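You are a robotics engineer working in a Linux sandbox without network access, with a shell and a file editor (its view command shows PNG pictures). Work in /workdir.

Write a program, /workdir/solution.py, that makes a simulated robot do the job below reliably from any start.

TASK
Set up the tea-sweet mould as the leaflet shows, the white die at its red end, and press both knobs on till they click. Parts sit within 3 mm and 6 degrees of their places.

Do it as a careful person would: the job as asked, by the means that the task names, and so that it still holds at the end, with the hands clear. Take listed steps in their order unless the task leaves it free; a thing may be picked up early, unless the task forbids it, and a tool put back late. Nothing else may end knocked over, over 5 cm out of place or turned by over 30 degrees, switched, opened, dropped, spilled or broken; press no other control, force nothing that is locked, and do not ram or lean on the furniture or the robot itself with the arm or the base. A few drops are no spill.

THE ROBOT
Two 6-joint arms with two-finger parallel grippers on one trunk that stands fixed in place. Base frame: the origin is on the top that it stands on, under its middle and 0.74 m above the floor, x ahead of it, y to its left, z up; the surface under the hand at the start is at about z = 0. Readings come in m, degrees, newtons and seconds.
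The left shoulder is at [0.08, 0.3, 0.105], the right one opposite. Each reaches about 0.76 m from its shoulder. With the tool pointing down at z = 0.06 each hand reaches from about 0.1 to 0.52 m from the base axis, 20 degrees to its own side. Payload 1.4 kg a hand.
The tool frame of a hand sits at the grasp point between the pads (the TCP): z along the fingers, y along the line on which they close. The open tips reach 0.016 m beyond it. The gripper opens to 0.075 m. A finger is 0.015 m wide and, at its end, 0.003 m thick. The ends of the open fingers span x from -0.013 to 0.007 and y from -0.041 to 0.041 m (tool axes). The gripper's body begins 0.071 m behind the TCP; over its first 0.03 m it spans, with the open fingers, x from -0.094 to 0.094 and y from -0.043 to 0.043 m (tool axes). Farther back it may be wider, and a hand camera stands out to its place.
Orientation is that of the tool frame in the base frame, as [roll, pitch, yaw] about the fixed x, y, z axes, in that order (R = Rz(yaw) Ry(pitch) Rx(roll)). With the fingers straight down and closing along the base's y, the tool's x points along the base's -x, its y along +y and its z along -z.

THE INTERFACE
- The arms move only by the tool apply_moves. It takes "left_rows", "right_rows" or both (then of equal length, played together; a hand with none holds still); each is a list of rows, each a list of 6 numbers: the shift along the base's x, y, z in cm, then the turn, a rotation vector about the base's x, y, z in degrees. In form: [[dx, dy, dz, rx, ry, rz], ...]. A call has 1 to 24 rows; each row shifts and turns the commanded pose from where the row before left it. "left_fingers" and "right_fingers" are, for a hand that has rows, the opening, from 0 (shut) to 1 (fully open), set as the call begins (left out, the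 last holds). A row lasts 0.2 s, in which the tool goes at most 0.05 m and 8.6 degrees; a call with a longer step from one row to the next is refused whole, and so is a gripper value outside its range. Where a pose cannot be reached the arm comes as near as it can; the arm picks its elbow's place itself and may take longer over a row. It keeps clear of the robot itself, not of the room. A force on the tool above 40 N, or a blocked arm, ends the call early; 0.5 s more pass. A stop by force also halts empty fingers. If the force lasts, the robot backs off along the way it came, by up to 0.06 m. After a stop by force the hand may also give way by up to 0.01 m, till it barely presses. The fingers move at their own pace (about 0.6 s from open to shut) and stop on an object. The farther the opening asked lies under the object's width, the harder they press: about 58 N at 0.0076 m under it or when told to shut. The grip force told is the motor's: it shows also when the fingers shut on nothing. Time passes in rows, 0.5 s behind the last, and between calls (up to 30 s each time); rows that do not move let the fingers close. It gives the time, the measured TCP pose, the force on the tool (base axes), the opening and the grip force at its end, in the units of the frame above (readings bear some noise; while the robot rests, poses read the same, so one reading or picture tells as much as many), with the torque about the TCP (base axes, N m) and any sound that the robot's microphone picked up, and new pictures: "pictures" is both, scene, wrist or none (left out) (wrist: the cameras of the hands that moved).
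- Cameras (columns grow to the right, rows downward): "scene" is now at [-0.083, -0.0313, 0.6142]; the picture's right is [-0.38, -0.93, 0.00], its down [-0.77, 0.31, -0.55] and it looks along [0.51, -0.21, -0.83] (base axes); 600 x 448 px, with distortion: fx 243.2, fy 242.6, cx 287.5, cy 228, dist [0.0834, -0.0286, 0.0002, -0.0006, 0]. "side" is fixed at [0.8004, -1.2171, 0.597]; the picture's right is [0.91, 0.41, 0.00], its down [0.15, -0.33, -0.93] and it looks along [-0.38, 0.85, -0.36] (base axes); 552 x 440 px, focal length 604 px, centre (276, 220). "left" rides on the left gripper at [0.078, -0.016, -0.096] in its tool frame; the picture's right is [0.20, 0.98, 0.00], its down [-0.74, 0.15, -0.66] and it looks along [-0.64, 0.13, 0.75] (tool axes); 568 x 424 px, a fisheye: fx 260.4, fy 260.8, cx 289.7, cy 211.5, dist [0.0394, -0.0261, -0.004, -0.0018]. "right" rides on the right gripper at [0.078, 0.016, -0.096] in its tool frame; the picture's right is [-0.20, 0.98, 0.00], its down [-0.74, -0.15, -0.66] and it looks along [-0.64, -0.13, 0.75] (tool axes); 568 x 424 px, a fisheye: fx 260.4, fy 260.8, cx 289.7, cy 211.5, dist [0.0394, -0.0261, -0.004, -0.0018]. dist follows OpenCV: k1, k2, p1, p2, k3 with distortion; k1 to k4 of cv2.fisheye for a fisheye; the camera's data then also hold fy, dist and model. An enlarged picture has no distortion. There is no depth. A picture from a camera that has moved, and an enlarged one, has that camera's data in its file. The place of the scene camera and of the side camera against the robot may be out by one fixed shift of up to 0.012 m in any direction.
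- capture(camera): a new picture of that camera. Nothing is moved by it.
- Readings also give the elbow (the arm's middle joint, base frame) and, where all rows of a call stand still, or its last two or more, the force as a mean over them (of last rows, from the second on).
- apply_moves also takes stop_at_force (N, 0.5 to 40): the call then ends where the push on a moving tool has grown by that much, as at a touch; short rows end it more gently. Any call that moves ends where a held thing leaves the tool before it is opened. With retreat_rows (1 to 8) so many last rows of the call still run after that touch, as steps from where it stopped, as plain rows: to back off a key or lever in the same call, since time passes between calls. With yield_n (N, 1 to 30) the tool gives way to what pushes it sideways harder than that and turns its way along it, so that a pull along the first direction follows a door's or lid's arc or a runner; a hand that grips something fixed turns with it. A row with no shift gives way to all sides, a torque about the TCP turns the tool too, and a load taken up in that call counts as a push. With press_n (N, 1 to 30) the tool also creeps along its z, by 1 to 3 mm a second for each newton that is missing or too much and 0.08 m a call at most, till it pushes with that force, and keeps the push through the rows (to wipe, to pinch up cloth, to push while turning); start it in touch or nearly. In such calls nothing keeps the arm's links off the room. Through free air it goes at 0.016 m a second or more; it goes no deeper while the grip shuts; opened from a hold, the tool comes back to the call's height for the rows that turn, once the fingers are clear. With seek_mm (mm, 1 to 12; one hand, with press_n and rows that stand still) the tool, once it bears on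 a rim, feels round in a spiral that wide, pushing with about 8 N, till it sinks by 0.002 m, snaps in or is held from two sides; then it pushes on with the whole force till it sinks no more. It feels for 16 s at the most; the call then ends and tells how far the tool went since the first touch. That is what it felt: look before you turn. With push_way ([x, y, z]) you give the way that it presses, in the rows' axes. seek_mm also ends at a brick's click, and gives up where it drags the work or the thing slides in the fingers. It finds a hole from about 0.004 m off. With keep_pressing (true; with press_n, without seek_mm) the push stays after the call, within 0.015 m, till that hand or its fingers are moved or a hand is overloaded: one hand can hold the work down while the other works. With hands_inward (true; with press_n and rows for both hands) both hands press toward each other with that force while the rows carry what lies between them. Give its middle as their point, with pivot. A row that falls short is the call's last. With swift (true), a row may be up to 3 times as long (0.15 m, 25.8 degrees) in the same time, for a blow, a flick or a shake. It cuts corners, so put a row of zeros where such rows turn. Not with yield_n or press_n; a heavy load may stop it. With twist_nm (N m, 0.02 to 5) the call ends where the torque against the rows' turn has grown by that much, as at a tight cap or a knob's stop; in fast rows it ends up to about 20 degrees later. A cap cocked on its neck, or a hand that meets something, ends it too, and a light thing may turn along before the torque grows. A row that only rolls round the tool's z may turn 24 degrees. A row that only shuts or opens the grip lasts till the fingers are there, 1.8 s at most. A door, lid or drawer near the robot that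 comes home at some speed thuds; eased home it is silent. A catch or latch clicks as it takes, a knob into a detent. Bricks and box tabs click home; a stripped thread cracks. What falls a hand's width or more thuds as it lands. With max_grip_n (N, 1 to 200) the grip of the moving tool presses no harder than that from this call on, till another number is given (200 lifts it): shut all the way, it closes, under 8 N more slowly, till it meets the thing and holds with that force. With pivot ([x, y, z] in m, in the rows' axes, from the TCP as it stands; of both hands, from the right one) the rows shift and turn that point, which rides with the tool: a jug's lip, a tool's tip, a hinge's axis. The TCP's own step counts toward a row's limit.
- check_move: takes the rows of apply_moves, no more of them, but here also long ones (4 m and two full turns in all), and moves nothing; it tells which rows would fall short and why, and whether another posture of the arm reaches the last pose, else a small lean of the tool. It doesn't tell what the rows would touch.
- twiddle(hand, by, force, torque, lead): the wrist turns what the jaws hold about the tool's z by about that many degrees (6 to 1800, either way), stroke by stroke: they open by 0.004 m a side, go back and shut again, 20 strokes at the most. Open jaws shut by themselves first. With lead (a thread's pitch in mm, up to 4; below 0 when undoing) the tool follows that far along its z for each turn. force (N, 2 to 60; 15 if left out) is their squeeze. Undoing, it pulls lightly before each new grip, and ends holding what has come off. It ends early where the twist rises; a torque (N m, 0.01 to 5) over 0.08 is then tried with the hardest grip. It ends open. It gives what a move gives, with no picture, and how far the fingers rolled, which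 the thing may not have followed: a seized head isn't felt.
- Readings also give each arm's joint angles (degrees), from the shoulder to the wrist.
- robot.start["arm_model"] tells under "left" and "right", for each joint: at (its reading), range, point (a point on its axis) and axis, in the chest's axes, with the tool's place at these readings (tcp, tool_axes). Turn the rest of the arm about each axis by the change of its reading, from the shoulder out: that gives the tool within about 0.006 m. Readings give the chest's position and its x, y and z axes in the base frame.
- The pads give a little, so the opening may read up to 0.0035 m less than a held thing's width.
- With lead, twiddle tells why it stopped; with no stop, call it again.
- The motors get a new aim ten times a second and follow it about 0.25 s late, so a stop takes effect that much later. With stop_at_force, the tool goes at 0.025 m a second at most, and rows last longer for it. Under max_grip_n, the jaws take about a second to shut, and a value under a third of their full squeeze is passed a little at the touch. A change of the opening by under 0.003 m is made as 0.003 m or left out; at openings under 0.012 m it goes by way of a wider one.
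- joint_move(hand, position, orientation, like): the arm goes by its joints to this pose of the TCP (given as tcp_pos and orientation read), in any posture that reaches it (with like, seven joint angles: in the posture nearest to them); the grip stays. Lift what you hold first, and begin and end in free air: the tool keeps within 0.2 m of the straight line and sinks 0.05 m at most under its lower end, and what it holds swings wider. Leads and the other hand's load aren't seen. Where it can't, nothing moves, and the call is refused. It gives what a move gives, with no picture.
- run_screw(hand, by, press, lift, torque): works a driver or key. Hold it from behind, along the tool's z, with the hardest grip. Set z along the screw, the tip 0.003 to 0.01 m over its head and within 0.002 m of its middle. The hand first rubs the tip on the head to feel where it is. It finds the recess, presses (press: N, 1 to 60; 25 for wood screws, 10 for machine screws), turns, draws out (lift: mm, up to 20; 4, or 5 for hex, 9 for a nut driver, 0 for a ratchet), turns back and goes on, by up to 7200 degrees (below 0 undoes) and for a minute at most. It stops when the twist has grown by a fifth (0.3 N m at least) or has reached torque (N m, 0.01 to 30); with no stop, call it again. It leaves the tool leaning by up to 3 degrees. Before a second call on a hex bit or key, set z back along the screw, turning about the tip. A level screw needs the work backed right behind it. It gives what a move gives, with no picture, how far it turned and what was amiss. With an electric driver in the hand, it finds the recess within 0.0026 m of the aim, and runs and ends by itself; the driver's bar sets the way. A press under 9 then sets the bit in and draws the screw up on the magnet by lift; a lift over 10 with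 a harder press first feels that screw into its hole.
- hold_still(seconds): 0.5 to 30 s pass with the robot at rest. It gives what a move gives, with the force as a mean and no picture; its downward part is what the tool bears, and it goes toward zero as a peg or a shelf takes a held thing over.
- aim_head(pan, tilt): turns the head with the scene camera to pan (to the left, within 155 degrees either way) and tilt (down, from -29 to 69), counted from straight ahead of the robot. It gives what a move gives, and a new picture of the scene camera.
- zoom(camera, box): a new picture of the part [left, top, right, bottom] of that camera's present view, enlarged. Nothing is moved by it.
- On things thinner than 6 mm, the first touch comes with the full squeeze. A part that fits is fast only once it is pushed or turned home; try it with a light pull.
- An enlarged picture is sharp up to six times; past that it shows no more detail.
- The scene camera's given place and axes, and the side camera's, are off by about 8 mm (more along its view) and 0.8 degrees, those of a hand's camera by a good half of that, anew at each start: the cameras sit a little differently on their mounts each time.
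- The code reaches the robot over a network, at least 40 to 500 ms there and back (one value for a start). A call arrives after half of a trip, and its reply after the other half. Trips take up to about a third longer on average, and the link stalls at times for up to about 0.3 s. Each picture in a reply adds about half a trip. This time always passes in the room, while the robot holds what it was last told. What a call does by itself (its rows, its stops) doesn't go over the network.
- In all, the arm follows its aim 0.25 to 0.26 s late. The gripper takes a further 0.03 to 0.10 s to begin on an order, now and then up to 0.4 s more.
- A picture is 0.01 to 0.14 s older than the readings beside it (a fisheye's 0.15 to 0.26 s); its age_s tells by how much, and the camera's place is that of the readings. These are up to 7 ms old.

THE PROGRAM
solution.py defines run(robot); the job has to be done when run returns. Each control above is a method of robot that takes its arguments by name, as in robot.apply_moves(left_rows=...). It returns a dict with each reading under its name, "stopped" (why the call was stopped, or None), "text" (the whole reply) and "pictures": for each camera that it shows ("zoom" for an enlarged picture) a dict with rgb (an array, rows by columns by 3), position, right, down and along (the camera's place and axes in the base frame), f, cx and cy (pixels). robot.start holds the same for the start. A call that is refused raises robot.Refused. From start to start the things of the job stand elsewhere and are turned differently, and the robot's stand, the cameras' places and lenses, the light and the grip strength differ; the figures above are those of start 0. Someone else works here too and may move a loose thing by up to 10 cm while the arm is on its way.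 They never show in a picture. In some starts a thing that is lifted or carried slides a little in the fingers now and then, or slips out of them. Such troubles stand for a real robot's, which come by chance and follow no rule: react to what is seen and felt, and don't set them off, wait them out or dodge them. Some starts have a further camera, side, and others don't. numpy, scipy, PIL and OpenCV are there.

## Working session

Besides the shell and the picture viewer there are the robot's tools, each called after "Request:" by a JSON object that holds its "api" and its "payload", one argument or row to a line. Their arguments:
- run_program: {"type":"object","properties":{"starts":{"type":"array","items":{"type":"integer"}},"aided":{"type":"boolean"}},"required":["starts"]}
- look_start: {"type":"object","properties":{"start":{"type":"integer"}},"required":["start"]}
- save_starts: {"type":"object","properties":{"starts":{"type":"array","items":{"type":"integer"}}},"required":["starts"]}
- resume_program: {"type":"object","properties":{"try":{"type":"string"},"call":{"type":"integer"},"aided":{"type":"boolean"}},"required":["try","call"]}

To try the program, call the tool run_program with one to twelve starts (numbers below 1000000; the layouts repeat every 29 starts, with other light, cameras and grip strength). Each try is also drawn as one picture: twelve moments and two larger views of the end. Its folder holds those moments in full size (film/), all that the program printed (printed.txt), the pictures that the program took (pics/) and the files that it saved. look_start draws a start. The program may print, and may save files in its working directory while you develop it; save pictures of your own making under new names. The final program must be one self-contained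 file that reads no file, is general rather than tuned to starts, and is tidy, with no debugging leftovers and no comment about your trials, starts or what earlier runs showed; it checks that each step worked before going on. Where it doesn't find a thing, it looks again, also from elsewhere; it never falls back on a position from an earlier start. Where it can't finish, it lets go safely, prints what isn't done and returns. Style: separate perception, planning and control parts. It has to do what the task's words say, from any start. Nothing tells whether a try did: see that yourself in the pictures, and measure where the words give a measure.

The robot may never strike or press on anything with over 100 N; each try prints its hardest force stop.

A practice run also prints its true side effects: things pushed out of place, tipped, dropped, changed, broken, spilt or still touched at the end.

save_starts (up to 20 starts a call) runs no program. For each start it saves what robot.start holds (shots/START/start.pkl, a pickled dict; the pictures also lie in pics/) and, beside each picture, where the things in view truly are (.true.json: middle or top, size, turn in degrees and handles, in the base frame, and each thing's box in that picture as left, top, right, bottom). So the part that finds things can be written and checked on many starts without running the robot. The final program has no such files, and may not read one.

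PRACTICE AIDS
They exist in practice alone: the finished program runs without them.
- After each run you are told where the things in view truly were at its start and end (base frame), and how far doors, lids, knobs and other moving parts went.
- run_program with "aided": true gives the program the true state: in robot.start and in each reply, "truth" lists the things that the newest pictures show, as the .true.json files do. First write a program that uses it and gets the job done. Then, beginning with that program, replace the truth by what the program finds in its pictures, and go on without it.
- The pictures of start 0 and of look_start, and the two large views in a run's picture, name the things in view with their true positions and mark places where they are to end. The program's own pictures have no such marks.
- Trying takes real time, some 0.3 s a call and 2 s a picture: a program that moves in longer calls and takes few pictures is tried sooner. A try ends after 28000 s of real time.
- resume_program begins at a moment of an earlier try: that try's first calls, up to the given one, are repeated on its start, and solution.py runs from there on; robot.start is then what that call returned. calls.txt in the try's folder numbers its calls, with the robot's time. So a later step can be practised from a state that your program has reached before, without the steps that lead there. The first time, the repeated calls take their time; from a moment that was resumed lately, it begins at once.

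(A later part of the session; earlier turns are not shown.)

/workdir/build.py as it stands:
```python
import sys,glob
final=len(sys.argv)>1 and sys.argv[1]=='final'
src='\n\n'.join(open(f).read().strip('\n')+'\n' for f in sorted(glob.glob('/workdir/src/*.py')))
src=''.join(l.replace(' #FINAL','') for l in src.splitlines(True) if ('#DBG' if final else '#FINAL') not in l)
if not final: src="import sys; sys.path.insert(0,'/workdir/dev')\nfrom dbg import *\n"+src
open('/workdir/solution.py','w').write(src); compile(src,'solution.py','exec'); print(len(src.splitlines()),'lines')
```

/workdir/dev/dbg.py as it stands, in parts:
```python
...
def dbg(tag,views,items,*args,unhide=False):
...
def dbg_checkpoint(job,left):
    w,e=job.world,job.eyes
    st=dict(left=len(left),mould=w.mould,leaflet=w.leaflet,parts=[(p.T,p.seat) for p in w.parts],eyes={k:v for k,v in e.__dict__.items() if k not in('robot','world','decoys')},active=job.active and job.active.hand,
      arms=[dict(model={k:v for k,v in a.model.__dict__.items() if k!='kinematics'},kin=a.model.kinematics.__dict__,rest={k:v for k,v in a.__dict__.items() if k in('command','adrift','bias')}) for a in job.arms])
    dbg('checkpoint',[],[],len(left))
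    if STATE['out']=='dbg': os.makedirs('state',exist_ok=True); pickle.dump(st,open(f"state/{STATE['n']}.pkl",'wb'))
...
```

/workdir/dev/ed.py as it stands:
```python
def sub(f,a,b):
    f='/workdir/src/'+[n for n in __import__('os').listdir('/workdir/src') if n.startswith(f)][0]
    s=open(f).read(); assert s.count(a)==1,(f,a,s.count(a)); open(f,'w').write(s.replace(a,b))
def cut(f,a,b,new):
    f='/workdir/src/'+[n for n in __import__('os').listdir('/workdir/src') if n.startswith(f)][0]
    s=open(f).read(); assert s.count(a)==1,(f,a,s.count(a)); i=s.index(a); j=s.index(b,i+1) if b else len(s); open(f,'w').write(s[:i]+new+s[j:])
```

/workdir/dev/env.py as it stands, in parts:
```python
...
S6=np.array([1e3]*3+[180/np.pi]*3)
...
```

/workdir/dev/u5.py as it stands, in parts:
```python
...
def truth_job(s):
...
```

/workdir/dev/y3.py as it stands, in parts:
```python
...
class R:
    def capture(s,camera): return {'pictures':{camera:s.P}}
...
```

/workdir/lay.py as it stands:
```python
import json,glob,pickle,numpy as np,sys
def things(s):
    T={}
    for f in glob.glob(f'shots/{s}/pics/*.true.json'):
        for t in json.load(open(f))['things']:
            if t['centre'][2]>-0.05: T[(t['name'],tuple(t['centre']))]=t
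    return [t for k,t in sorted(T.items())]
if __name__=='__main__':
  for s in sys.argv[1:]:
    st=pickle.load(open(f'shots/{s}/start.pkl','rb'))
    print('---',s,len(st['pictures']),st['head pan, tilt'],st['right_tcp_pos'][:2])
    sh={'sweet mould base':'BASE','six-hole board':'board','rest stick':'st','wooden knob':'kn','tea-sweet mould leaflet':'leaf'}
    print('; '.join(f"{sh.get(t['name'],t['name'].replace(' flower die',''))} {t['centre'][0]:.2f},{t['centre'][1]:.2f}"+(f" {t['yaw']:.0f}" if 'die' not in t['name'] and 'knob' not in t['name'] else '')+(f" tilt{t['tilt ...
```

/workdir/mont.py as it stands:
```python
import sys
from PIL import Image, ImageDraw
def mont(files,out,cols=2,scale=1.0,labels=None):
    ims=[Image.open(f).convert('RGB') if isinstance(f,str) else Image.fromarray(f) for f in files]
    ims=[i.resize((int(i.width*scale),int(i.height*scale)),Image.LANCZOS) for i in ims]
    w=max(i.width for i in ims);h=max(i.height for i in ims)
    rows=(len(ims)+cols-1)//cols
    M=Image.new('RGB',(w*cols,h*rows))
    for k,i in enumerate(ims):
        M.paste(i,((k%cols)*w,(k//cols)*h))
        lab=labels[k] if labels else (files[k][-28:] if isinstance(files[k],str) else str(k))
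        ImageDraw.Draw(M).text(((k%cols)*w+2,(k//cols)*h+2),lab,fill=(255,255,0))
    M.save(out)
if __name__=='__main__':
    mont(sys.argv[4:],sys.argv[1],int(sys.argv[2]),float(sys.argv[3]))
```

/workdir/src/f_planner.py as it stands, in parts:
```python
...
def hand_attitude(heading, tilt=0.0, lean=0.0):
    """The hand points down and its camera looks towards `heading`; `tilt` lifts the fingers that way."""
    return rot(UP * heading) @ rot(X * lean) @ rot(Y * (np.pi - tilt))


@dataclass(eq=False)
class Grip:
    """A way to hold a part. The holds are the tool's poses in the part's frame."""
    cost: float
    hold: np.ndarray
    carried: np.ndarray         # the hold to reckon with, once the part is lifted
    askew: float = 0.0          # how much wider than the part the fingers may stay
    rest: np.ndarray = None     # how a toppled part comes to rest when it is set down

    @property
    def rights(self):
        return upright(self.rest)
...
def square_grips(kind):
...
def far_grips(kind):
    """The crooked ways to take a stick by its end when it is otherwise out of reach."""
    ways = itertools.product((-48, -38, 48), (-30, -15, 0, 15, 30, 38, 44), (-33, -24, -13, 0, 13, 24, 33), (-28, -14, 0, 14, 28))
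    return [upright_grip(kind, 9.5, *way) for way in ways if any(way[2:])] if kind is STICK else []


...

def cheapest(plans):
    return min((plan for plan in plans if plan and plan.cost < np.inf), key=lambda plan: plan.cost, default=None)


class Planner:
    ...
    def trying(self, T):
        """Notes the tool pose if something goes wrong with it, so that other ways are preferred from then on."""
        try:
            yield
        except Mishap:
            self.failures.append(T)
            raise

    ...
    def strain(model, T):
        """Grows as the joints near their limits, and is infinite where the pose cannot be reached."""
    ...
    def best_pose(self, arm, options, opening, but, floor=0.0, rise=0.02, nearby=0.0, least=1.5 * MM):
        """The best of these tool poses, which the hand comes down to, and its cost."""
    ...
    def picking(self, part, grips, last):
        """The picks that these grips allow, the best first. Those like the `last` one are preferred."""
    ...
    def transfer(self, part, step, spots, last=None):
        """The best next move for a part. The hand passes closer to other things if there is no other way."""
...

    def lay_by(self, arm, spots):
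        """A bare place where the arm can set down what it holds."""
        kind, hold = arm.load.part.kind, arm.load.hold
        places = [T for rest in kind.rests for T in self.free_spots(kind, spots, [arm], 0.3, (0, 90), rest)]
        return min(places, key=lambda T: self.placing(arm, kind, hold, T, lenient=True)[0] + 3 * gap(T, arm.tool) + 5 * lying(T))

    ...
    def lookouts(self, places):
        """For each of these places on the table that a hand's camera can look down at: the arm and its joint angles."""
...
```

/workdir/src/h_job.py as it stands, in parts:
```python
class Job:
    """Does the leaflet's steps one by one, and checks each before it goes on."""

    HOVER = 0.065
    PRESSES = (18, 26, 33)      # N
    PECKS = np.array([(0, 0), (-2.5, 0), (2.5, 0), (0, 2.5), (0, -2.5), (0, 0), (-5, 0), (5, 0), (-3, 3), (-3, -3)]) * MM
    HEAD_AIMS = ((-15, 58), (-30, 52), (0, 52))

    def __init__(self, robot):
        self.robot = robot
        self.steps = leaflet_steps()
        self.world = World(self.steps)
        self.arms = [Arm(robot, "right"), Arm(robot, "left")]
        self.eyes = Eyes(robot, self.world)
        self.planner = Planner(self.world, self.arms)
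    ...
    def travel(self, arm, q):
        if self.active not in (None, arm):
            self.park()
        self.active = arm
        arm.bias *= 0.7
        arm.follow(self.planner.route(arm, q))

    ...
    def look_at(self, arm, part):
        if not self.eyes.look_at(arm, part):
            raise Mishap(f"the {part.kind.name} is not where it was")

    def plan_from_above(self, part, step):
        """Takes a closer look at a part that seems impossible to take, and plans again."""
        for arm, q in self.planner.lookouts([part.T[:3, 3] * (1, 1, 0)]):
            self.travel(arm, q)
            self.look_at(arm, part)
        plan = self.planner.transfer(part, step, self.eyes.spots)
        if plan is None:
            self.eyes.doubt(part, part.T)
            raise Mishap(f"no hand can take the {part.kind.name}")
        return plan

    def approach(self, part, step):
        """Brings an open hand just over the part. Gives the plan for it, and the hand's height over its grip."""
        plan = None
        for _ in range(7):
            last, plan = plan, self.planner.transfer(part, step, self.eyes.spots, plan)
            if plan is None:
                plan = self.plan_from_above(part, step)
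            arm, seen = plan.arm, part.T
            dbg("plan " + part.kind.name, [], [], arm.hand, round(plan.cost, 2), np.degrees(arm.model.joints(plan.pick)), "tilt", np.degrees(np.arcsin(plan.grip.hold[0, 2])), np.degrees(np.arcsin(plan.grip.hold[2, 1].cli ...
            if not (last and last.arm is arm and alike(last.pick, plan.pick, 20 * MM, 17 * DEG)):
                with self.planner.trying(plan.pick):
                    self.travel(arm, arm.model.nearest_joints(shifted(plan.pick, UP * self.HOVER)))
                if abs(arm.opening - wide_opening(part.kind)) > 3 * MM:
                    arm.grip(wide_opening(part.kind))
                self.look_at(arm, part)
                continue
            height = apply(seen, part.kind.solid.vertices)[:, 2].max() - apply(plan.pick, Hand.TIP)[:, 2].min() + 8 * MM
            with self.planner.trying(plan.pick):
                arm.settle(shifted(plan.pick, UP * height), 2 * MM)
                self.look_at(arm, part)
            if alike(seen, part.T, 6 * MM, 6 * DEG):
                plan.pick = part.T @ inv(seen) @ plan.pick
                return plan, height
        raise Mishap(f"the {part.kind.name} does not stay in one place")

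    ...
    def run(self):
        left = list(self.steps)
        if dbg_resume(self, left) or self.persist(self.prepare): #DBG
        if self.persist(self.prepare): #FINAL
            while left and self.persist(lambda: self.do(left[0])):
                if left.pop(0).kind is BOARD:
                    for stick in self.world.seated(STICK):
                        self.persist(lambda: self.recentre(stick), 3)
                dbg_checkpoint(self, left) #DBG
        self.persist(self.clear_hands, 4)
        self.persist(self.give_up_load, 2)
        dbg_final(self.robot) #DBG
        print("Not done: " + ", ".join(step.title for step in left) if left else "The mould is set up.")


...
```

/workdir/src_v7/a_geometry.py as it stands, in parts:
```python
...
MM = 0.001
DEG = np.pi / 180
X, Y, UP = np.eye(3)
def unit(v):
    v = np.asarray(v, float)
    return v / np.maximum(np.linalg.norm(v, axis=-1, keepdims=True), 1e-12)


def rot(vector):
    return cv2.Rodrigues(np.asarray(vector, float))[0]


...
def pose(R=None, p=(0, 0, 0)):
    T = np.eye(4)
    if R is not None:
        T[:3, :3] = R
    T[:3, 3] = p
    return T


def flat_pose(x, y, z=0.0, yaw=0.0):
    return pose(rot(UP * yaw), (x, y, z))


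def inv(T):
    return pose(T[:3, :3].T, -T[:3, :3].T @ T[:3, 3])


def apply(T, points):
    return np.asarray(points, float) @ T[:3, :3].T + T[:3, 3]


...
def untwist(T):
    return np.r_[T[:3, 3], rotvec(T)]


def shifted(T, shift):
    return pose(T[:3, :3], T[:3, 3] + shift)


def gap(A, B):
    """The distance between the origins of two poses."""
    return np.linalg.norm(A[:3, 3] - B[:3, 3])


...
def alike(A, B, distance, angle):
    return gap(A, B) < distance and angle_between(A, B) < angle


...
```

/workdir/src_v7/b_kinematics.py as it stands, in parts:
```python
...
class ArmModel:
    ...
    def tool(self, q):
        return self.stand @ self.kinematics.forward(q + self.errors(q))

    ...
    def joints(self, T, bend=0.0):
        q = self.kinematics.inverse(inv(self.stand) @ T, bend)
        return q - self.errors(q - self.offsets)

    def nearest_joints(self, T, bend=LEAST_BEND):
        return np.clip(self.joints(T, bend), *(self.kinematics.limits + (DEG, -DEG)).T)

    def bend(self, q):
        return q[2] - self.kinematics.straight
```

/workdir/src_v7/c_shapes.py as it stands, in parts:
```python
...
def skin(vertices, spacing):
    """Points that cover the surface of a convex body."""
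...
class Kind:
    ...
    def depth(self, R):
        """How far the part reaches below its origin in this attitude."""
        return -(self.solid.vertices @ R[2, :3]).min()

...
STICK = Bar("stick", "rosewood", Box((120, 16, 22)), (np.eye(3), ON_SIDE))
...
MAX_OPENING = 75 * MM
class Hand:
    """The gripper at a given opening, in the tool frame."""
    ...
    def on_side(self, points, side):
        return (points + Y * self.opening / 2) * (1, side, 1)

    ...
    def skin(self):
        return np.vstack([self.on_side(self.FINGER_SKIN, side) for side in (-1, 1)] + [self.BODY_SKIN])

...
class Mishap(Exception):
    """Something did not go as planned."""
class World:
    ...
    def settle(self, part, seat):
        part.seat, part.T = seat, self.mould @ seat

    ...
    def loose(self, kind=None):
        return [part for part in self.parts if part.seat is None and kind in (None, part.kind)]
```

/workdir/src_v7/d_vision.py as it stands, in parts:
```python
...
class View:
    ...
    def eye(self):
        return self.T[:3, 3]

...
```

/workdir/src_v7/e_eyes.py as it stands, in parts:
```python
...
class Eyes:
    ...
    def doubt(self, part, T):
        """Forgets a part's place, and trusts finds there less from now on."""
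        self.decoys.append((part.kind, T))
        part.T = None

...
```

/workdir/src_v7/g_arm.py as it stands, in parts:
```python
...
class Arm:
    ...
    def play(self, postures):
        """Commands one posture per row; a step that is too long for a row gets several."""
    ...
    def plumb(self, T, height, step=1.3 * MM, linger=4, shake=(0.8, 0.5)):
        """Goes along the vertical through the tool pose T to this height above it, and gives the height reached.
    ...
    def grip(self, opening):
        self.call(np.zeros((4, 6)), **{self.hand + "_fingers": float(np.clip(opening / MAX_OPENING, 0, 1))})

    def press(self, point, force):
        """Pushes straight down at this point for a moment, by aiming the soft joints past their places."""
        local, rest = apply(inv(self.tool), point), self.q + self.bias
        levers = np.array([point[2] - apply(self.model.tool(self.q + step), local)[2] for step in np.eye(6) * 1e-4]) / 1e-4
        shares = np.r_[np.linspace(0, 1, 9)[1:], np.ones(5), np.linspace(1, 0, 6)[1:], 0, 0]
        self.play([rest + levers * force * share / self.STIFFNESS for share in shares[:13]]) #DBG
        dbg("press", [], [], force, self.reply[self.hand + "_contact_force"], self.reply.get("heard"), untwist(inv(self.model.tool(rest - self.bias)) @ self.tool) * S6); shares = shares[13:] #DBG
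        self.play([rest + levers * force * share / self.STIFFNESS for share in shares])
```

Request:
{"api": "run_program", "payload": {
  "starts": [278,284,288]
}}

```text
start 278: the program ran to its end; ended at 814 s after 360 calls; force stops 0; side effects: none; picture: runs/023_start278/film.png
truly, at the start (base frame, m): sweet mould base middle [0.278, -0.138, 0.038], turned -82.0 degrees; rest stick middle [0.415, -0.423, 0.018], turned 4.0 degrees; rest stick middle [0.34, -0.439, 0.018], turned 4.0 degrees; white flower die middle [0.34, 0.128, 0.027], turned -90.0 degrees; yellow flower die middle [0.278, 0.192, 0.027], turned -90.0 degrees; green flower die middle [0.549, 0.158, 0.02], turned 79.0 degrees; pink flower die middle [0.278, 0.128, 0.027], turned -90.0 degrees; blue flower die middle [0.405, 0.206, 0.027], turned 85.0 degrees; black flower die middle [0.34, 0.192, 0.027], turned -90.0 degrees; six-hole board middle [0.425, -0.144, 0.01], turned -90.0 degrees; wooden knob middle [0.273, -0.412, 0.02], turned -86.0 degrees; wooden knob middle [0.277, -0.476, 0.02], turned -86.0 degrees; die tray middle [0.34, 0.16, 0.006], turned -90.0 degrees; fittings tray middle [0.33, -0.44, 0.006], turned -86.0 degrees; tea-sweet mould leaflet middle [0.576, -0.144, 0.133], turned -88.0 degrees
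truly, at the end (base frame, m): sweet mould base middle [0.278, -0.138, 0.038], turned -82.0 degrees; rest stick middle [0.298, -0.272, 0.033], turned 99.0 degrees; rest stick middle [0.259, -0.005, 0.033], turned 98.0 degrees; white flower die middle [0.263, -0.035, 0.036], turned -112.0 degrees; yellow flower die middle [0.269, -0.077, 0.036], turned -157.0 degrees; green flower die middle [0.275, -0.118, 0.036], turned 12.0 degrees; pink flower die middle [0.281, -0.159, 0.036], turned -97.0 degrees; blue flower die middle [0.288, -0.201, 0.036], turned 18.0 degrees; black flower die middle [0.294, -0.243, 0.036], turned -125.0 degrees; six-hole board middle [0.278, -0.139, 0.054], turned -82.0 degrees; wooden knob middle [0.255, 0.02, 0.078], turned -18.0 degrees; wooden knob middle [0.301, -0.297, 0.078], turned -48.0 degrees; fittings tray middle [0.331, -0.44, 0.006], turned -86.0 degrees; die tray middle [0.34, 0.16, 0.006], turned -90.0 degrees
The mould is set up.

start 284: the program ran to its end; ended at 793 s after 371 calls; force stops 0; side effects: none; picture: runs/023_start284/film.png
truly, at the start (base frame, m): sweet mould base middle [0.284, -0.191, 0.038], turned -91.0 degrees; rest stick middle [0.395, -0.498, 0.018], turned -2.0 degrees; rest stick middle [0.34, -0.496, 0.018], turned -2.0 degrees; white flower die middle [0.312, 0.073, 0.027], turned -93.0 degrees; yellow flower die middle [0.253, 0.14, 0.027], turned -93.0 degrees; green flower die middle [0.456, -0.056, 0.02], turned -93.0 degrees; pink flower die middle [0.25, 0.076, 0.027], turned -93.0 degrees; blue flower die middle [0.536, 0.104, 0.02], turned -167.0 degrees; black flower die middle [0.315, 0.137, 0.027], turned -93.0 degrees; six-hole board middle [0.389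, -0.216, 0.01], turned -90.0 degrees; wooden knob middle [0.276, -0.462, 0.02], turned -92.0 degrees; wooden knob middle [0.574, -0.484, 0.013], turned 57.0 degrees; fittings tray middle [0.33, -0.496, 0.006], turned -92.0 degrees; die tray middle [0.314, 0.105, 0.006], turned -93.0 degrees; persimmon dish middle [0.226, -0.41, -0.163], turned -87.0 degrees; slim dish tray middle [0.32, -0.41, -0.184], turned -90.0 degrees
truly, at the end (base frame, m): sweet mould base middle [0.284, -0.191, 0.038], turned -91.0 degrees; rest stick middle [0.281, -0.326, 0.033], turned 89.0 degrees; rest stick middle [0.287, -0.056, 0.033], turned 88.0 degrees; white flower die middle [0.286, -0.086, 0.036], turned -50.0 degrees; yellow flower die middle [0.286, -0.128, 0.036], turned -94.0 degrees; green flower die middle [0.285, -0.17, 0.036], turned -49.0 degrees; pink flower die middle [0.284, -0.212, 0.036], turned -79.0 degrees; blue flower die middle [0.282, -0.254, 0.036], turned 177.0 degrees; black flower die middle [0.282, -0.296, 0.036], turned -79.0 degrees; six-hole board middle [0.283, -0.191, 0.054], turned -91.0 degrees; wooden knob middle [0.287, -0.031, 0.078], turned -3.0 degrees; wooden knob middle [0.28, -0.351, 0.078], turned 42.0 degrees; walnut middle [0.2, -0.312, -0.174], turned 0.0 degrees; persimmon dish middle [0.226, -0.41, -0.163], turned -87.0 degrees; fittings tray middle [0.33, -0.496, 0.006], turned -92.0 degrees; acorn middle [0.27, -0.312, -0.177], turned 0.0 degrees
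The mould is set up.

start 288: the program ran to its end; ended at 849 s after 366 calls; force stops 0; side effects: none; picture: runs/023_start288/film.png
truly, at the start (base frame, m): sweet mould base middle [0.275, -0.144, 0.038], turned -89.0 degrees; rest stick middle [0.408, -0.446, 0.018], turned -4.0 degrees; rest stick middle [0.353, -0.443, 0.018], turned -4.0 degrees; white flower die middle [0.34, 0.128, 0.027], turned -90.0 degrees; yellow flower die middle [0.278, 0.192, 0.027], turned -90.0 degrees; green flower die middle [0.559, 0.081, 0.02], turned -53.0 degrees; pink flower die middle [0.278, 0.128, 0.027], turned -90.0 degrees; blue flower die middle [0.402, 0.192, 0.027], turned -90.0 degrees; black flower die middle [0.34, 0.192, 0.027], turned -90.0 degrees; six-hole board middle [0.39, -0.117, 0.01], turned -81.0 degrees; wooden knob middle [0.281, -0.385, 0.02], turned -68.0 degrees; wooden knob middle [0.286, -0.47, 0.02], turned -94.0 degrees; die tray middle [0.34, 0.16, 0.006], turned -90.0 degrees; fittings tray middle [0.343, -0.442, 0.006], turned -94.0 degrees; tea-sweet mould leaflet middle [0.578, -0.165, 0.133], turned -90.0 degrees
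truly, at the end (base frame, m): sweet mould base middle [0.275, -0.144, 0.038], turned -89.0 degrees; rest stick middle [0.277, -0.279, 0.033], turned 91.0 degrees; rest stick middle [0.274, -0.008, 0.033], turned 90.0 degrees; white flower die middle [0.273, -0.038, 0.036], turned -119.0 degrees; yellow flower die middle [0.274, -0.08, 0.036], turned -119.0 degrees; green flower die middle [0.275, -0.123, 0.036], turned -53.0 degrees; pink flower die middle [0.275, -0.164, 0.036], turned -89.0 degrees; blue flower die middle [0.275, -0.206, 0.036], turned -135.0 degrees; black flower die middle [0.276, -0.248, 0.036], turned -74.0 degrees; six-hole board middle [0.275, -0.143, 0.054], turned -89.0 degrees; wooden knob middle [0.273, 0.016, 0.078], turned 37.0 degrees; wooden knob middle [0.276, -0.304, 0.078], turned -63.0 degrees; fittings tray middle [0.343, -0.442, 0.006], turned -94.0 degrees
The mould is set up.
```

```bash
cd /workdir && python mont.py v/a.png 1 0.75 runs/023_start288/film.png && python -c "
import cv2;print(cv2.imread('/workdir/v/a.png').shape)"
```

```text
(750, 960, 3)
```

View /workdir/v/a.png

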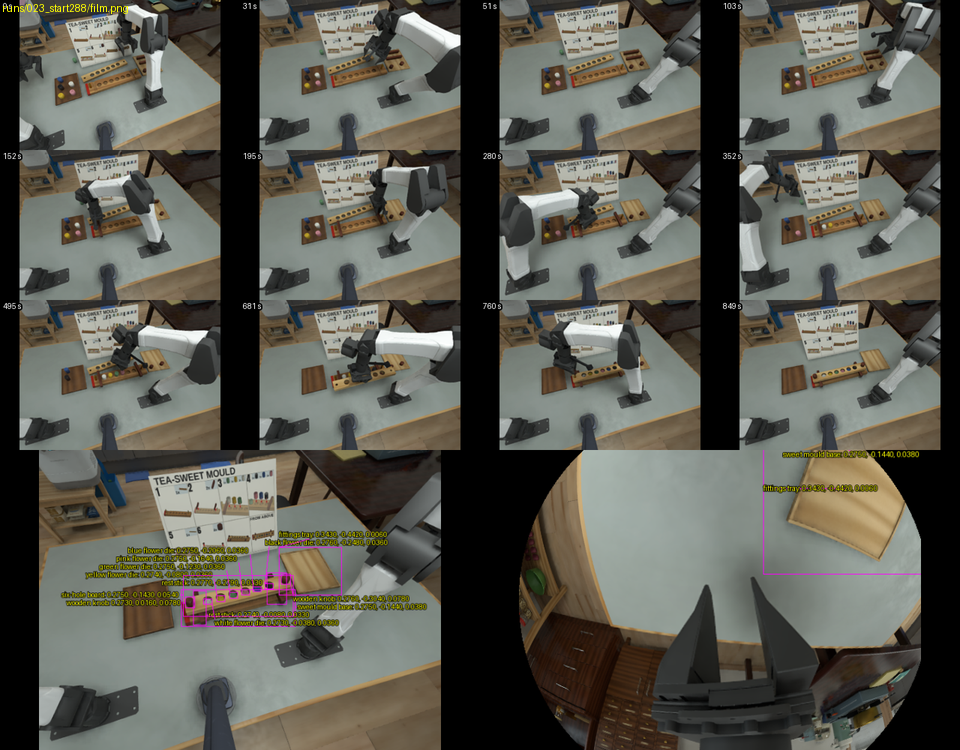

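```bash
cd /workdir && python build.py && cat > dev/q15.py <<'E'
exec(open('/workdir/dev/u5.py').read().split("if __name__")[0])
j=truth_job(4); w=j.world; arm=j.arms[0]; f=arm.model.foot
p=max(w.loose(STICK),key=lambda p:p.T[0,3]); [setattr(q,'T',None) for q in w.parts if q is not p]
if sys.argv[1]=='a':
  for ang in (0,20,35,50,63):
    out=[]
    for r in (.60,.62,.64,.66,.68,.70):
        near=f+rot(UP*-.3)@X*r; p.T=flat_pose(*near[:2],.011,-.3-ang*DEG)@flat_pose(.06,0)
        pk=j.planner.picking(p,square_grips(STICK)+far_grips(STICK),None); out.append(f"{r}:{pk[0].cost:.1f}" if pk else f"{r}:-")
    print(ang,*out,flush=True)
else:
  for op in (.075,0):
   H=Hand(op); sk=H.skin(); tips=np.vstack([H.on_side(Hand.TIP[:4],s) for s in(-1,1)])
   for P in (50,55,60,65,70,75,80):
    out=[]
    for ro in (-110,-90,-70,70,90,110):
        R=hand_attitude(0,P*DEG)@rot(UP*ro*DEG); z=tips@R[2]; t=tips[z<z.min()+.0005].mean(0)
        T=pose(R,f+(.745,0,.022)-R@t); q=arm.model.joints(T); err=gap(arm.model.tool(q),T)
        pts=apply(T,sk); far=np.linalg.norm(pts-apply(T,t),axis=1)>.03
        out.append(f"{ro}: b{np.degrees(arm.model.bend(q)):.0f} e{err*1000:.0f} low{pts[far,2].min()*1000:.0f} s{j.planner.strain(arm.model,T):.1f} |")
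    print(op,P,*out)
E
(python dev/q15.py a > /tmp/a.txt & python dev/q15.py b; wait; cat /tmp/a.txt)
```

```text
2257 lines
0.075 50 -110: b-0 e39 low24 sinf | -90: b-0 e51 low35 sinf | -70: b-0 e62 low39 sinf | 70: b-0 e62 low39 sinf | 90: b-0 e51 low35 sinf | 110: b-0 e39 low24 sinf |
0.075 55 -110: b-0 e22 low17 sinf | -90: b-0 e32 low33 sinf | -70: b-0 e42 low37 sinf | 70: b-0 e42 low37 sinf | 90: b-0 e32 low33 sinf | 110: b-0 e22 low17 sinf |
0.075 60 -110: b-0 e5 low9 sinf | -90: b-0 e15 low31 sinf | -70: b-0 e23 low34 sinf | 70: b-0 e23 low34 sinf | 90: b-0 e15 low31 sinf | 110: b-0 e5 low9 sinf |
0.075 65 -110: b21 e0 low2 s4.0 | -90: b8 e0 low28 sinf | -70: b-0 e6 low29 sinf | 70: b-0 e6 low29 sinf | 90: b8 e0 low28 sinf | 110: b21 e0 low2 s4.0 |
0.075 70 -110: b32 e0 low-6 s2.0 | -90: b27 e0 low21 s1.9 | -70: b21 e0 low23 s2.8 | 70: b21 e0 low23 s2.8 | 90: b27 e0 low21 s1.9 | 110: b32 e0 low-6 s2.0 |
0.075 75 -110: b39 e0 low-13 s1.7 | -90: b37 e0 low15 s0.8 | -70: b34 e0 low16 s0.7 | 70: b34 e0 low16 s0.7 | 90: b37 e0 low15 s0.8 | 110: b39 e0 low-13 s1.7 |
0.075 80 -110: b44 e0 low-20 s1.7 | -90: b42 e0 low9 s0.7 | -70: b41 e0 low10 s0.5 | 70: b41 e0 low10 s0.5 | 90: b42 e0 low9 s0.7 | 110: b44 e0 low-20 s1.7 |
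0 50 -110: b-0 e12 low17 sinf | -90: b-0 e22 low35 sinf | -70: b-0 e36 low39 sinf | 70: b-0 e36 low39 sinf | 90: b-0 e22 low35 sinf | 110: b-0 e12 low17 sinf |
0 55 -110: b13 e0 low8 sinf | -90: b-0 e6 low30 sinf | -70: b-0 e18 low32 sinf | 70: b-0 e18 low32 sinf | 90: b-0 e6 low30 sinf | 110: b13 e0 low8 sinf |
0 60 -110: b29 e0 low-2 s2.6 | -90: b20 e0 low22 s3.3 | -70: b-0 e2 low24 sinf | 70: b-0 e2 low24 sinf | 90: b20 e0 low22 s3.3 | 110: b29 e0 low-2 s2.6 |
0 65 -110: b37 e0 low-11 s1.7 | -90: b32 e0 low14 s1.2 | -70: b24 e0 low16 s2.3 | 70: b24 e0 low16 s2.3 | 90: b32 e0 low14 s1.2 | 110: b37 e0 low-11 s1.7 |
0 70 -110: b42 e0 low-20 s1.7 | -90: b39 e0 low6 s0.8 | -70: b34 e0 low5 s0.6 | 70: b34 e0 low5 s0.6 | 90: b39 e0 low6 s0.8 | 110: b42 e0 low-20 s1.7 |
0 75 -110: b45 e0 low-28 s1.7 | -90: b43 e0 low-1 s0.7 | -70: b40 e0 low-6 s0.5 | 70: b40 e0 low-6 s0.5 | 90: b43 e0 low-1 s0.7 | 110: b45 e0 low-28 s1.7 |
0 80 -110: b46 e0 low-36 s1.7 | -90: b45 e0 low-9 s0.7 | -70: b44 e0 low-16 s0.4 | 70: b44 e0 low-16 s0.4 | 90: b45 e0 low-9 s0.7 | 110: b46 e0 low-36 s1.7 |
0 0.6:4.1 0.62:4.8 0.64:7.3 0.66:12.8 0.68:- 0.7:-
20 0.6:4.2 0.62:5.1 0.64:6.6 0.66:10.4 0.68:- 0.7:-
35 0.6:4.5 0.62:5.2 0.64:6.9 0.66:9.6 0.68:- 0.7:-
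50 0.6:4.8 0.62:5.6 0.64:7.5 0.66:9.0 0.68:12.4 0.7:-
63 0.6:5.3 0.62:6.3 0.64:7.7 0.66:9.1 0.68:12.1 0.7:-
```

```bash
cd /workdir/dev && cat > /tmp/e3.py <<'E'
from ed import *
sub('f_','''def cheapest(plans):''','''@dataclass
class Stroke:
    """A way to draw a part over the table under a fingertip."""
    cost: float
    arm: object
    touch: np.ndarray           # the tool's pose at the part
    tip: np.ndarray             # the point that touches, in the tool's frame
    shift: np.ndarray


def cheapest(plans):''')
sub('f_','''    def lay_by(self, arm, spots):''','''    def strokes(self, stick, bare):
        """The ways in which a nearly level hand can draw a stick that is out of reach nearer, to a `bare` place."""
        tips = np.vstack([Hand(MAX_OPENING).on_side(Hand.TIP[2:4], side) for side in (-1, 1)])
        for arm, end, pitch, roll in itertools.product(self.arms, (-1, 1), (64, 70, 76), (-85, 85)):
            foot, point = arm.model.foot, apply(stick.T, X * end * 0.038) + UP * stick.kind.depth(stick.T)
            out = unit((point - foot) * (1, 1, 0))
            shifts = (bare - point) * (1, 1, 0)
            misses = abs(np.linalg.norm(bare - foot, axis=1) - 0.62) + 0.5 * np.linalg.norm(shifts, axis=1)
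            shift = shifts[np.argmin(misses)]
            R = hand_attitude(np.arctan2(out[1], out[0]), pitch * DEG) @ rot(UP * roll * DEG)
            tip = tips[np.argsort(tips @ R[2])[:2]].mean(0)
            touch = pose(R, point + out * 6 * MM - R @ tip)
            if shift @ out < -0.03 and misses.min() < 0.12:
                costs = [self.best_pose(arm, [shifted(touch, shift * share)], MAX_OPENING, stick)[0] for share in (0, 0.5, 1)]
                yield Stroke(max(costs) + pitch / 10, arm, touch, tip, shift)

    def lay_by(self, arm, spots):''')
cut('g_','''    def press(self, point, force):''',None,'''    def pushing(self, q, point, force):
        """The aim past the posture q with which the soft joints push this point of the tool down with this force."""
        heights = np.array([apply(self.model.tool(q + step), point)[2] for step in np.vstack([np.zeros(6), np.eye(6) * 1e-4])])
        return q + self.bias + (heights[0] - heights[1:]) / 1e-4 * force / self.STIFFNESS

    def press(self, point, force):
        """Pushes straight down at this point for a moment."""
        q, point = self.q, apply(inv(self.tool), point)
        shares = np.r_[np.linspace(0, 1, 9)[1:], np.ones(5), np.linspace(1, 0, 6)[1:], 0, 0]
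        self.play([self.pushing(q, point, force * share) for share in shares[:13]]) #DBG
        dbg("press", [], [], force, self.reply[self.hand + "_contact_force"], self.reply.get("heard"), untwist(inv(self.model.tool(q)) @ self.tool) * S6); shares = shares[13:] #DBG
        self.play([self.pushing(q, point, force * share) for share in shares])

    def stroke(self, T, point, shift, force):
        """Goes by this shift from the tool pose T, while it pushes this point of the tool down."""
        ramp, way = np.linspace(0, force, 7), np.linspace(0, 1, int(np.linalg.norm(shift) / (5 * MM)) + 2)
        stages = [(0, push) for push in ramp] + [(share, force) for share in way] + [(1, push) for push in ramp[::-1]]
        for part in (stages[:8], stages[8:18], stages[18:-7]): #DBG
            self.play([self.pushing(self.model.nearest_joints(shifted(T, shift * share)), point, push) for share, push in part]) #DBG
            self.robot.capture(camera=self.hand); dbg("stroke", [], [], apply(self.tool, point) * 1000, apply(T, point) * 1000, self.reply[self.hand + "_contact_force"], [t["centre"] for t in self.reply.get("truth", []) if "stick" in t["name"]]) #DBG
        stages = stages[-7:] #DBG
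        self.play([self.pushing(self.model.nearest_joints(shifted(T, shift * share)), point, push) for share, push in stages])
''')
cut('h_','''    def plan_from_above(self, part, step):''','''    def approach(''','''    def draw_near(self, stick):
        """Draws a stick that no hand can grip nearer under a fingertip, and looks where it is then."""
        stroke = None
        for height in (0.045, 8 * MM):
            stroke = cheapest(self.planner.strokes(stick, self.eyes.bare))
            if stroke is None:
                return False
            arm = stroke.arm
            dbg("draw", [], [], stroke.cost, np.degrees(arm.model.joints(stroke.touch)), stroke.shift * 1000, stick.T[:3, 3] * 1000) #DBG
            with self.planner.trying(stroke.touch):
                if not alike(arm.tool, stroke.touch, 0.07, 10 * DEG):
                    self.travel(arm, arm.model.nearest_joints(shifted(stroke.touch, UP * 0.045)))
                    arm.grip(MAX_OPENING)
                arm.settle(shifted(stroke.touch, UP * height), 3 * MM)
                if height > 0.02:
                    self.look_at(arm, stick)
        stick.T = shifted(stick.T, stroke.shift)
        arm.stroke(stroke.touch, stroke.tip, stroke.shift, self.STROKE)
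        arm.plumb(arm.tool, 0.05, 4 * MM, 2, (0.7, 0.7))
        self.look_at(arm, stick)
        return True

    def plan_from_above(self, part, step):
        """Takes a closer look at a part that seems impossible to take, and plans again."""
        for arm, q in self.planner.lookouts([part.T[:3, 3] * (1, 1, 0)]):
            self.travel(arm, q)
            self.look_at(arm, part)
        for _ in range(4):
            plan = self.planner.transfer(part, step, self.eyes.spots)
            if plan:
                return plan
            if not (part.kind is STICK and self.draw_near(part)):
                break
        self.eyes.doubt(part, part.T)
        raise Mishap(f"no hand can take the {part.kind.name}")

''')
sub('h_','''    PRESSES = (18, 26, 33)      # N
''','''    PRESSES = (18, 26, 33)      # N
    STROKE = 3.5                # N
''')
E
PYTHONPATH=. python /tmp/e3.py && cd .. && python build.py && cat > dev/q16.py <<'E'
exec(open('/workdir/dev/u5.py').read().split("if __name__")[0])
j=truth_job(4); w=j.world
p=max(w.loose(STICK),key=lambda p:p.T[0,3]); bare=np.array([(x,y,0) for x in np.arange(.67,.74,.005) for y in np.arange(-.23,-.19,.005)])
for s in j.planner.strokes(p,bare): print(s.arm.hand,s.cost,np.degrees(s.arm.model.joints(s.touch)),s.shift*1000,s.tip*1000)
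E
python dev/q16.py
```

```text
2323 lines
right inf [  6.8   81.65  13.67  19.28  93.57 -83.28] [-121.75   33.14   -0.  ] [ 0.75 40.1  16.  ]
right inf [-1.06 81.65 13.67 19.28 86.43 83.27] [-121.75   33.14   -0.  ] [  0.75 -40.1   16.  ]
right 9.392074145391575 [  6.87  70.53  41.31  -3.27  93.81 -83.63] [-121.75   33.14   -0.  ] [ 0.75 40.1  16.  ]
right inf [-1.14 70.53 41.32 -3.28 86.19 83.63] [-121.75   33.14   -0.  ] [  0.75 -40.1   16.  ]
right inf [  6.94  67.98  52.13 -17.57  94.   -84.02] [-121.75   33.14   -0.  ] [ 0.75 40.1  16.  ]
right inf [ -1.2   67.98  52.13 -17.57  86.    84.01] [-121.75   33.14   -0.  ] [  0.75 -40.1   16.  ]
right inf [  1.43  82.12  13.67  18.81  93.38 -83.37] [-156.25  100.86   -0.  ] [ 0.75 40.1  16.  ]
right inf [-6.   82.12 13.67 18.8  86.62 83.37] [-156.25  100.86   -0.  ] [  0.75 -40.1   16.  ]
right inf [  1.5   84.35  13.66  10.53  93.6  -83.71] [-156.25  100.86   -0.  ] [ 0.75 40.1  16.  ]
right inf [-6.07 84.35 13.66 10.53 86.4  83.7 ] [-156.25  100.86   -0.  ] [  0.75 -40.1   16.  ]
right inf [  1.56  86.89  13.66   1.95  93.78 -84.07] [-156.25  100.86   -0.  ] [ 0.75 40.1  16.  ]
right inf [-6.13 86.89 13.66  1.95 86.22 84.07] [-156.25  100.86   -0.  ] [  0.75 -40.1   16.  ]
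```

```bash
cd /workdir/dev && cat > /tmp/e4.py <<'E'
from ed import *
sub('f_','(64, 70, 76), (-85, 85)','(66, 70, 73, 76), (-85, 85)')
sub('f_','max(costs) + pitch / 10','max(costs) + pitch / 20')
sub('f_','axis=1) - 0.62)','axis=1) - 0.63)')
cut('h_','''    def draw_near(self, stick):''','''    def plan_from_above(''','''    def draw_near(self, stick, stroke):
        """Draws a stick that no hand can grip nearer under a fingertip, and looks where it is then."""
        arm, seen = stroke.arm, stick.T
        dbg("draw", [], [], stroke.cost, np.degrees(arm.model.joints(stroke.touch)), stroke.shift * 1000, stick.T[:3, 3] * 1000) #DBG
        with self.planner.trying(stroke.touch):
            self.travel(arm, arm.model.nearest_joints(shifted(stroke.touch, UP * 0.04)))
            arm.grip(MAX_OPENING)
            self.look_at(arm, stick)
            if alike(seen, stick.T, 20 * MM, 12 * DEG):
                touch = shifted(stroke.touch, (stick.T - seen)[:3, 3] * (1, 1, 0))
                arm.settle(shifted(touch, UP * 8 * MM), 3 * MM)
                stick.T = shifted(stick.T, stroke.shift)
                arm.stroke(touch, stroke.tip, stroke.shift, self.STROKE)
                arm.plumb(arm.tool, 0.05, 4 * MM, 2, (0.7, 0.7))
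                self.look_at(arm, stick)

''')
sub('h_','''            if not (part.kind is STICK and self.draw_near(part)):
                break
''','''            stroke = cheapest(self.planner.strokes(part, self.eyes.bare)) if part.kind is STICK else None
            if stroke is None:
                break
            self.draw_near(part, stroke)
''')
sub('h_','''                dbg_checkpoint(self, left) #DBG
''','''                dbg_checkpoint(self, left) #DBG
                if dbg_enough(left): #DBG
                    break #DBG
''')
E
PYTHONPATH=. python /tmp/e4.py && cd .. && cat >> dev/dbg.py <<'E'
def dbg_enough(left):
    f='/workdir/dev/stop.txt'; t=open(f).read().strip() if os.path.exists(f) else ''
    return bool(t) and len(left)<=int(t)
E
echo 9 > dev/stop.txt; python build.py
```

```text
2321 lines
```

Request:
{"api": "run_program", "payload": {
  "starts": [265,294],
  "aided": true
}}

```text
start 265: the program ran to its end; ended at 325 s after 148 calls; force stops 0; side effects: none; picture: runs/024_start265/film.png
truly, at the start (base frame, m): sweet mould base middle [0.369, -0.166, 0.038], turned -45.0 degrees; rest stick middle [0.814, -0.297, 0.011], turned -153.0 degrees; rest stick middle [0.629, -0.346, 0.018], turned 45.0 degrees; white flower die middle [0.203, 0.034, 0.027], turned -44.0 degrees; yellow flower die middle [0.114, 0.033, 0.027], turned -44.0 degrees; green flower die middle [0.312, 0.098, 0.02], turned -143.0 degrees; pink flower die middle [0.16, -0.011, 0.027], turned -44.0 degrees; blue flower die middle [0.237, 0.102, 0.027], turned -11.0 degrees; black flower die middle [0.157, 0.078, 0.027], turned -44.0 degrees; six-hole board middle [0.479, -0.086, 0.01], turned -41.0 degrees; wooden knob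 middle [0.43, -0.376, 0.013], turned -143.0 degrees; wooden knob middle [0.539, -0.363, 0.02], turned -19.0 degrees; fittings tray middle [0.622, -0.354, 0.006], turned -45.0 degrees; tea-sweet mould leaflet middle [0.579, 0.073, 0.133], turned -45.0 degrees; die tray middle [0.18, 0.056, 0.006], turned -44.0 degrees
truly, at the end (base frame, m): sweet mould base middle [0.369, -0.166, 0.038], turned -45.0 degrees; rest stick middle [0.464, -0.262, 0.033], turned -45.0 degrees; rest stick middle [0.273, -0.07, 0.033], turned 134.0 degrees; white flower die middle [0.203, 0.034, 0.027], turned -44.0 degrees; yellow flower die middle [0.114, 0.033, 0.027], turned -44.0 degrees; green flower die middle [0.312, 0.098, 0.02], turned -143.0 degrees; pink flower die middle [0.16, -0.011, 0.027], turned -44.0 degrees; blue flower die middle [0.237, 0.102, 0.027], turned -11.0 degrees; black flower die middle [0.157, 0.078, 0.027], turned -44.0 degrees; six-hole board middle [0.478, -0.088, 0.01], turned -40.0 degrees; wooden knob middle [0.43, -0.376, 0.013], turned -143.0 degrees; wooden knob middle [0.539, -0.363, 0.02], turned -19.0 degrees
TRUTH stick 0.7, stick 0.8, six-hole 141.1, knob 127.5, knob 116.5, white 155.9, yellow 261.2, green 253.2, pink 281.1, blue 359.1, black 428.1
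Not done: white die, yellow die, green die, pink die, blue die, black die, six-hole board, knob at the red end, knob at the plain end

start 294: the program ran to its end; ended at 336 s after 161 calls; force stops 0; side effects: none; picture: runs/024_start294/film.png
truly, at the start (base frame, m): sweet mould base middle [0.369, -0.166, 0.038], turned -45.0 degrees; rest stick middle [0.814, -0.297, 0.011], turned -153.0 degrees; rest stick middle [0.629, -0.346, 0.018], turned 45.0 degrees; white flower die middle [0.203, 0.034, 0.027], turned -44.0 degrees; yellow flower die middle [0.114, 0.033, 0.027], turned -44.0 degrees; green flower die middle [0.312, 0.098, 0.02], turned -143.0 degrees; pink flower die middle [0.16, -0.011, 0.027], turned -44.0 degrees; blue flower die middle [0.237, 0.102, 0.027], turned -11.0 degrees; black flower die middle [0.157, 0.078, 0.027], turned -44.0 degrees; six-hole board middle [0.479, -0.086, 0.01], turned -41.0 degrees; wooden knob middle [0.43, -0.376, 0.013], turned -143.0 degrees; wooden knob middle [0.539, -0.363, 0.02], turned -19.0 degrees; fittings tray middle [0.622, -0.354, 0.006], turned -45.0 degrees; tea-sweet mould leaflet middle [0.592, 0.064, 0.133], turned -46.0 degrees; die tray middle [0.18, 0.056, 0.006], turned -44.0 degrees
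truly, at the end (base frame, m): sweet mould base middle [0.369, -0.166, 0.038], turned -45.0 degrees; rest stick middle [0.462, -0.264, 0.033], turned -46.0 degrees; rest stick middle [0.273, -0.071, 0.033], turned 134.0 degrees; white flower die middle [0.203, 0.034, 0.027], turned -44.0 degrees; yellow flower die middle [0.114, 0.033, 0.027], turned -44.0 degrees; green flower die middle [0.312, 0.098, 0.02], turned -143.0 degrees; pink flower die middle [0.16, -0.011, 0.027], turned -44.0 degrees; blue flower die middle [0.237, 0.102, 0.027], turned -11.0 degrees; black flower die middle [0.157, 0.078, 0.027], turned -44.0 degrees; six-hole board middle [0.479, -0.086, 0.01], turned -41.0 degrees; wooden knob middle [0.43, -0.376, 0.013], turned -143.0 degrees; wooden knob middle [0.539, -0.363, 0.02], turned -19.0 degrees
TRUTH stick 3.5, stick 0.7, six-hole 143.0, knob 127.5, knob 116.5, white 155.9, yellow 261.2, green 253.2, pink 281.1, blue 359.1, black 428.1
Not done: white die, yellow die, green die, pink die, blue die, black die, six-hole board, knob at the red end, knob at the plain end
```

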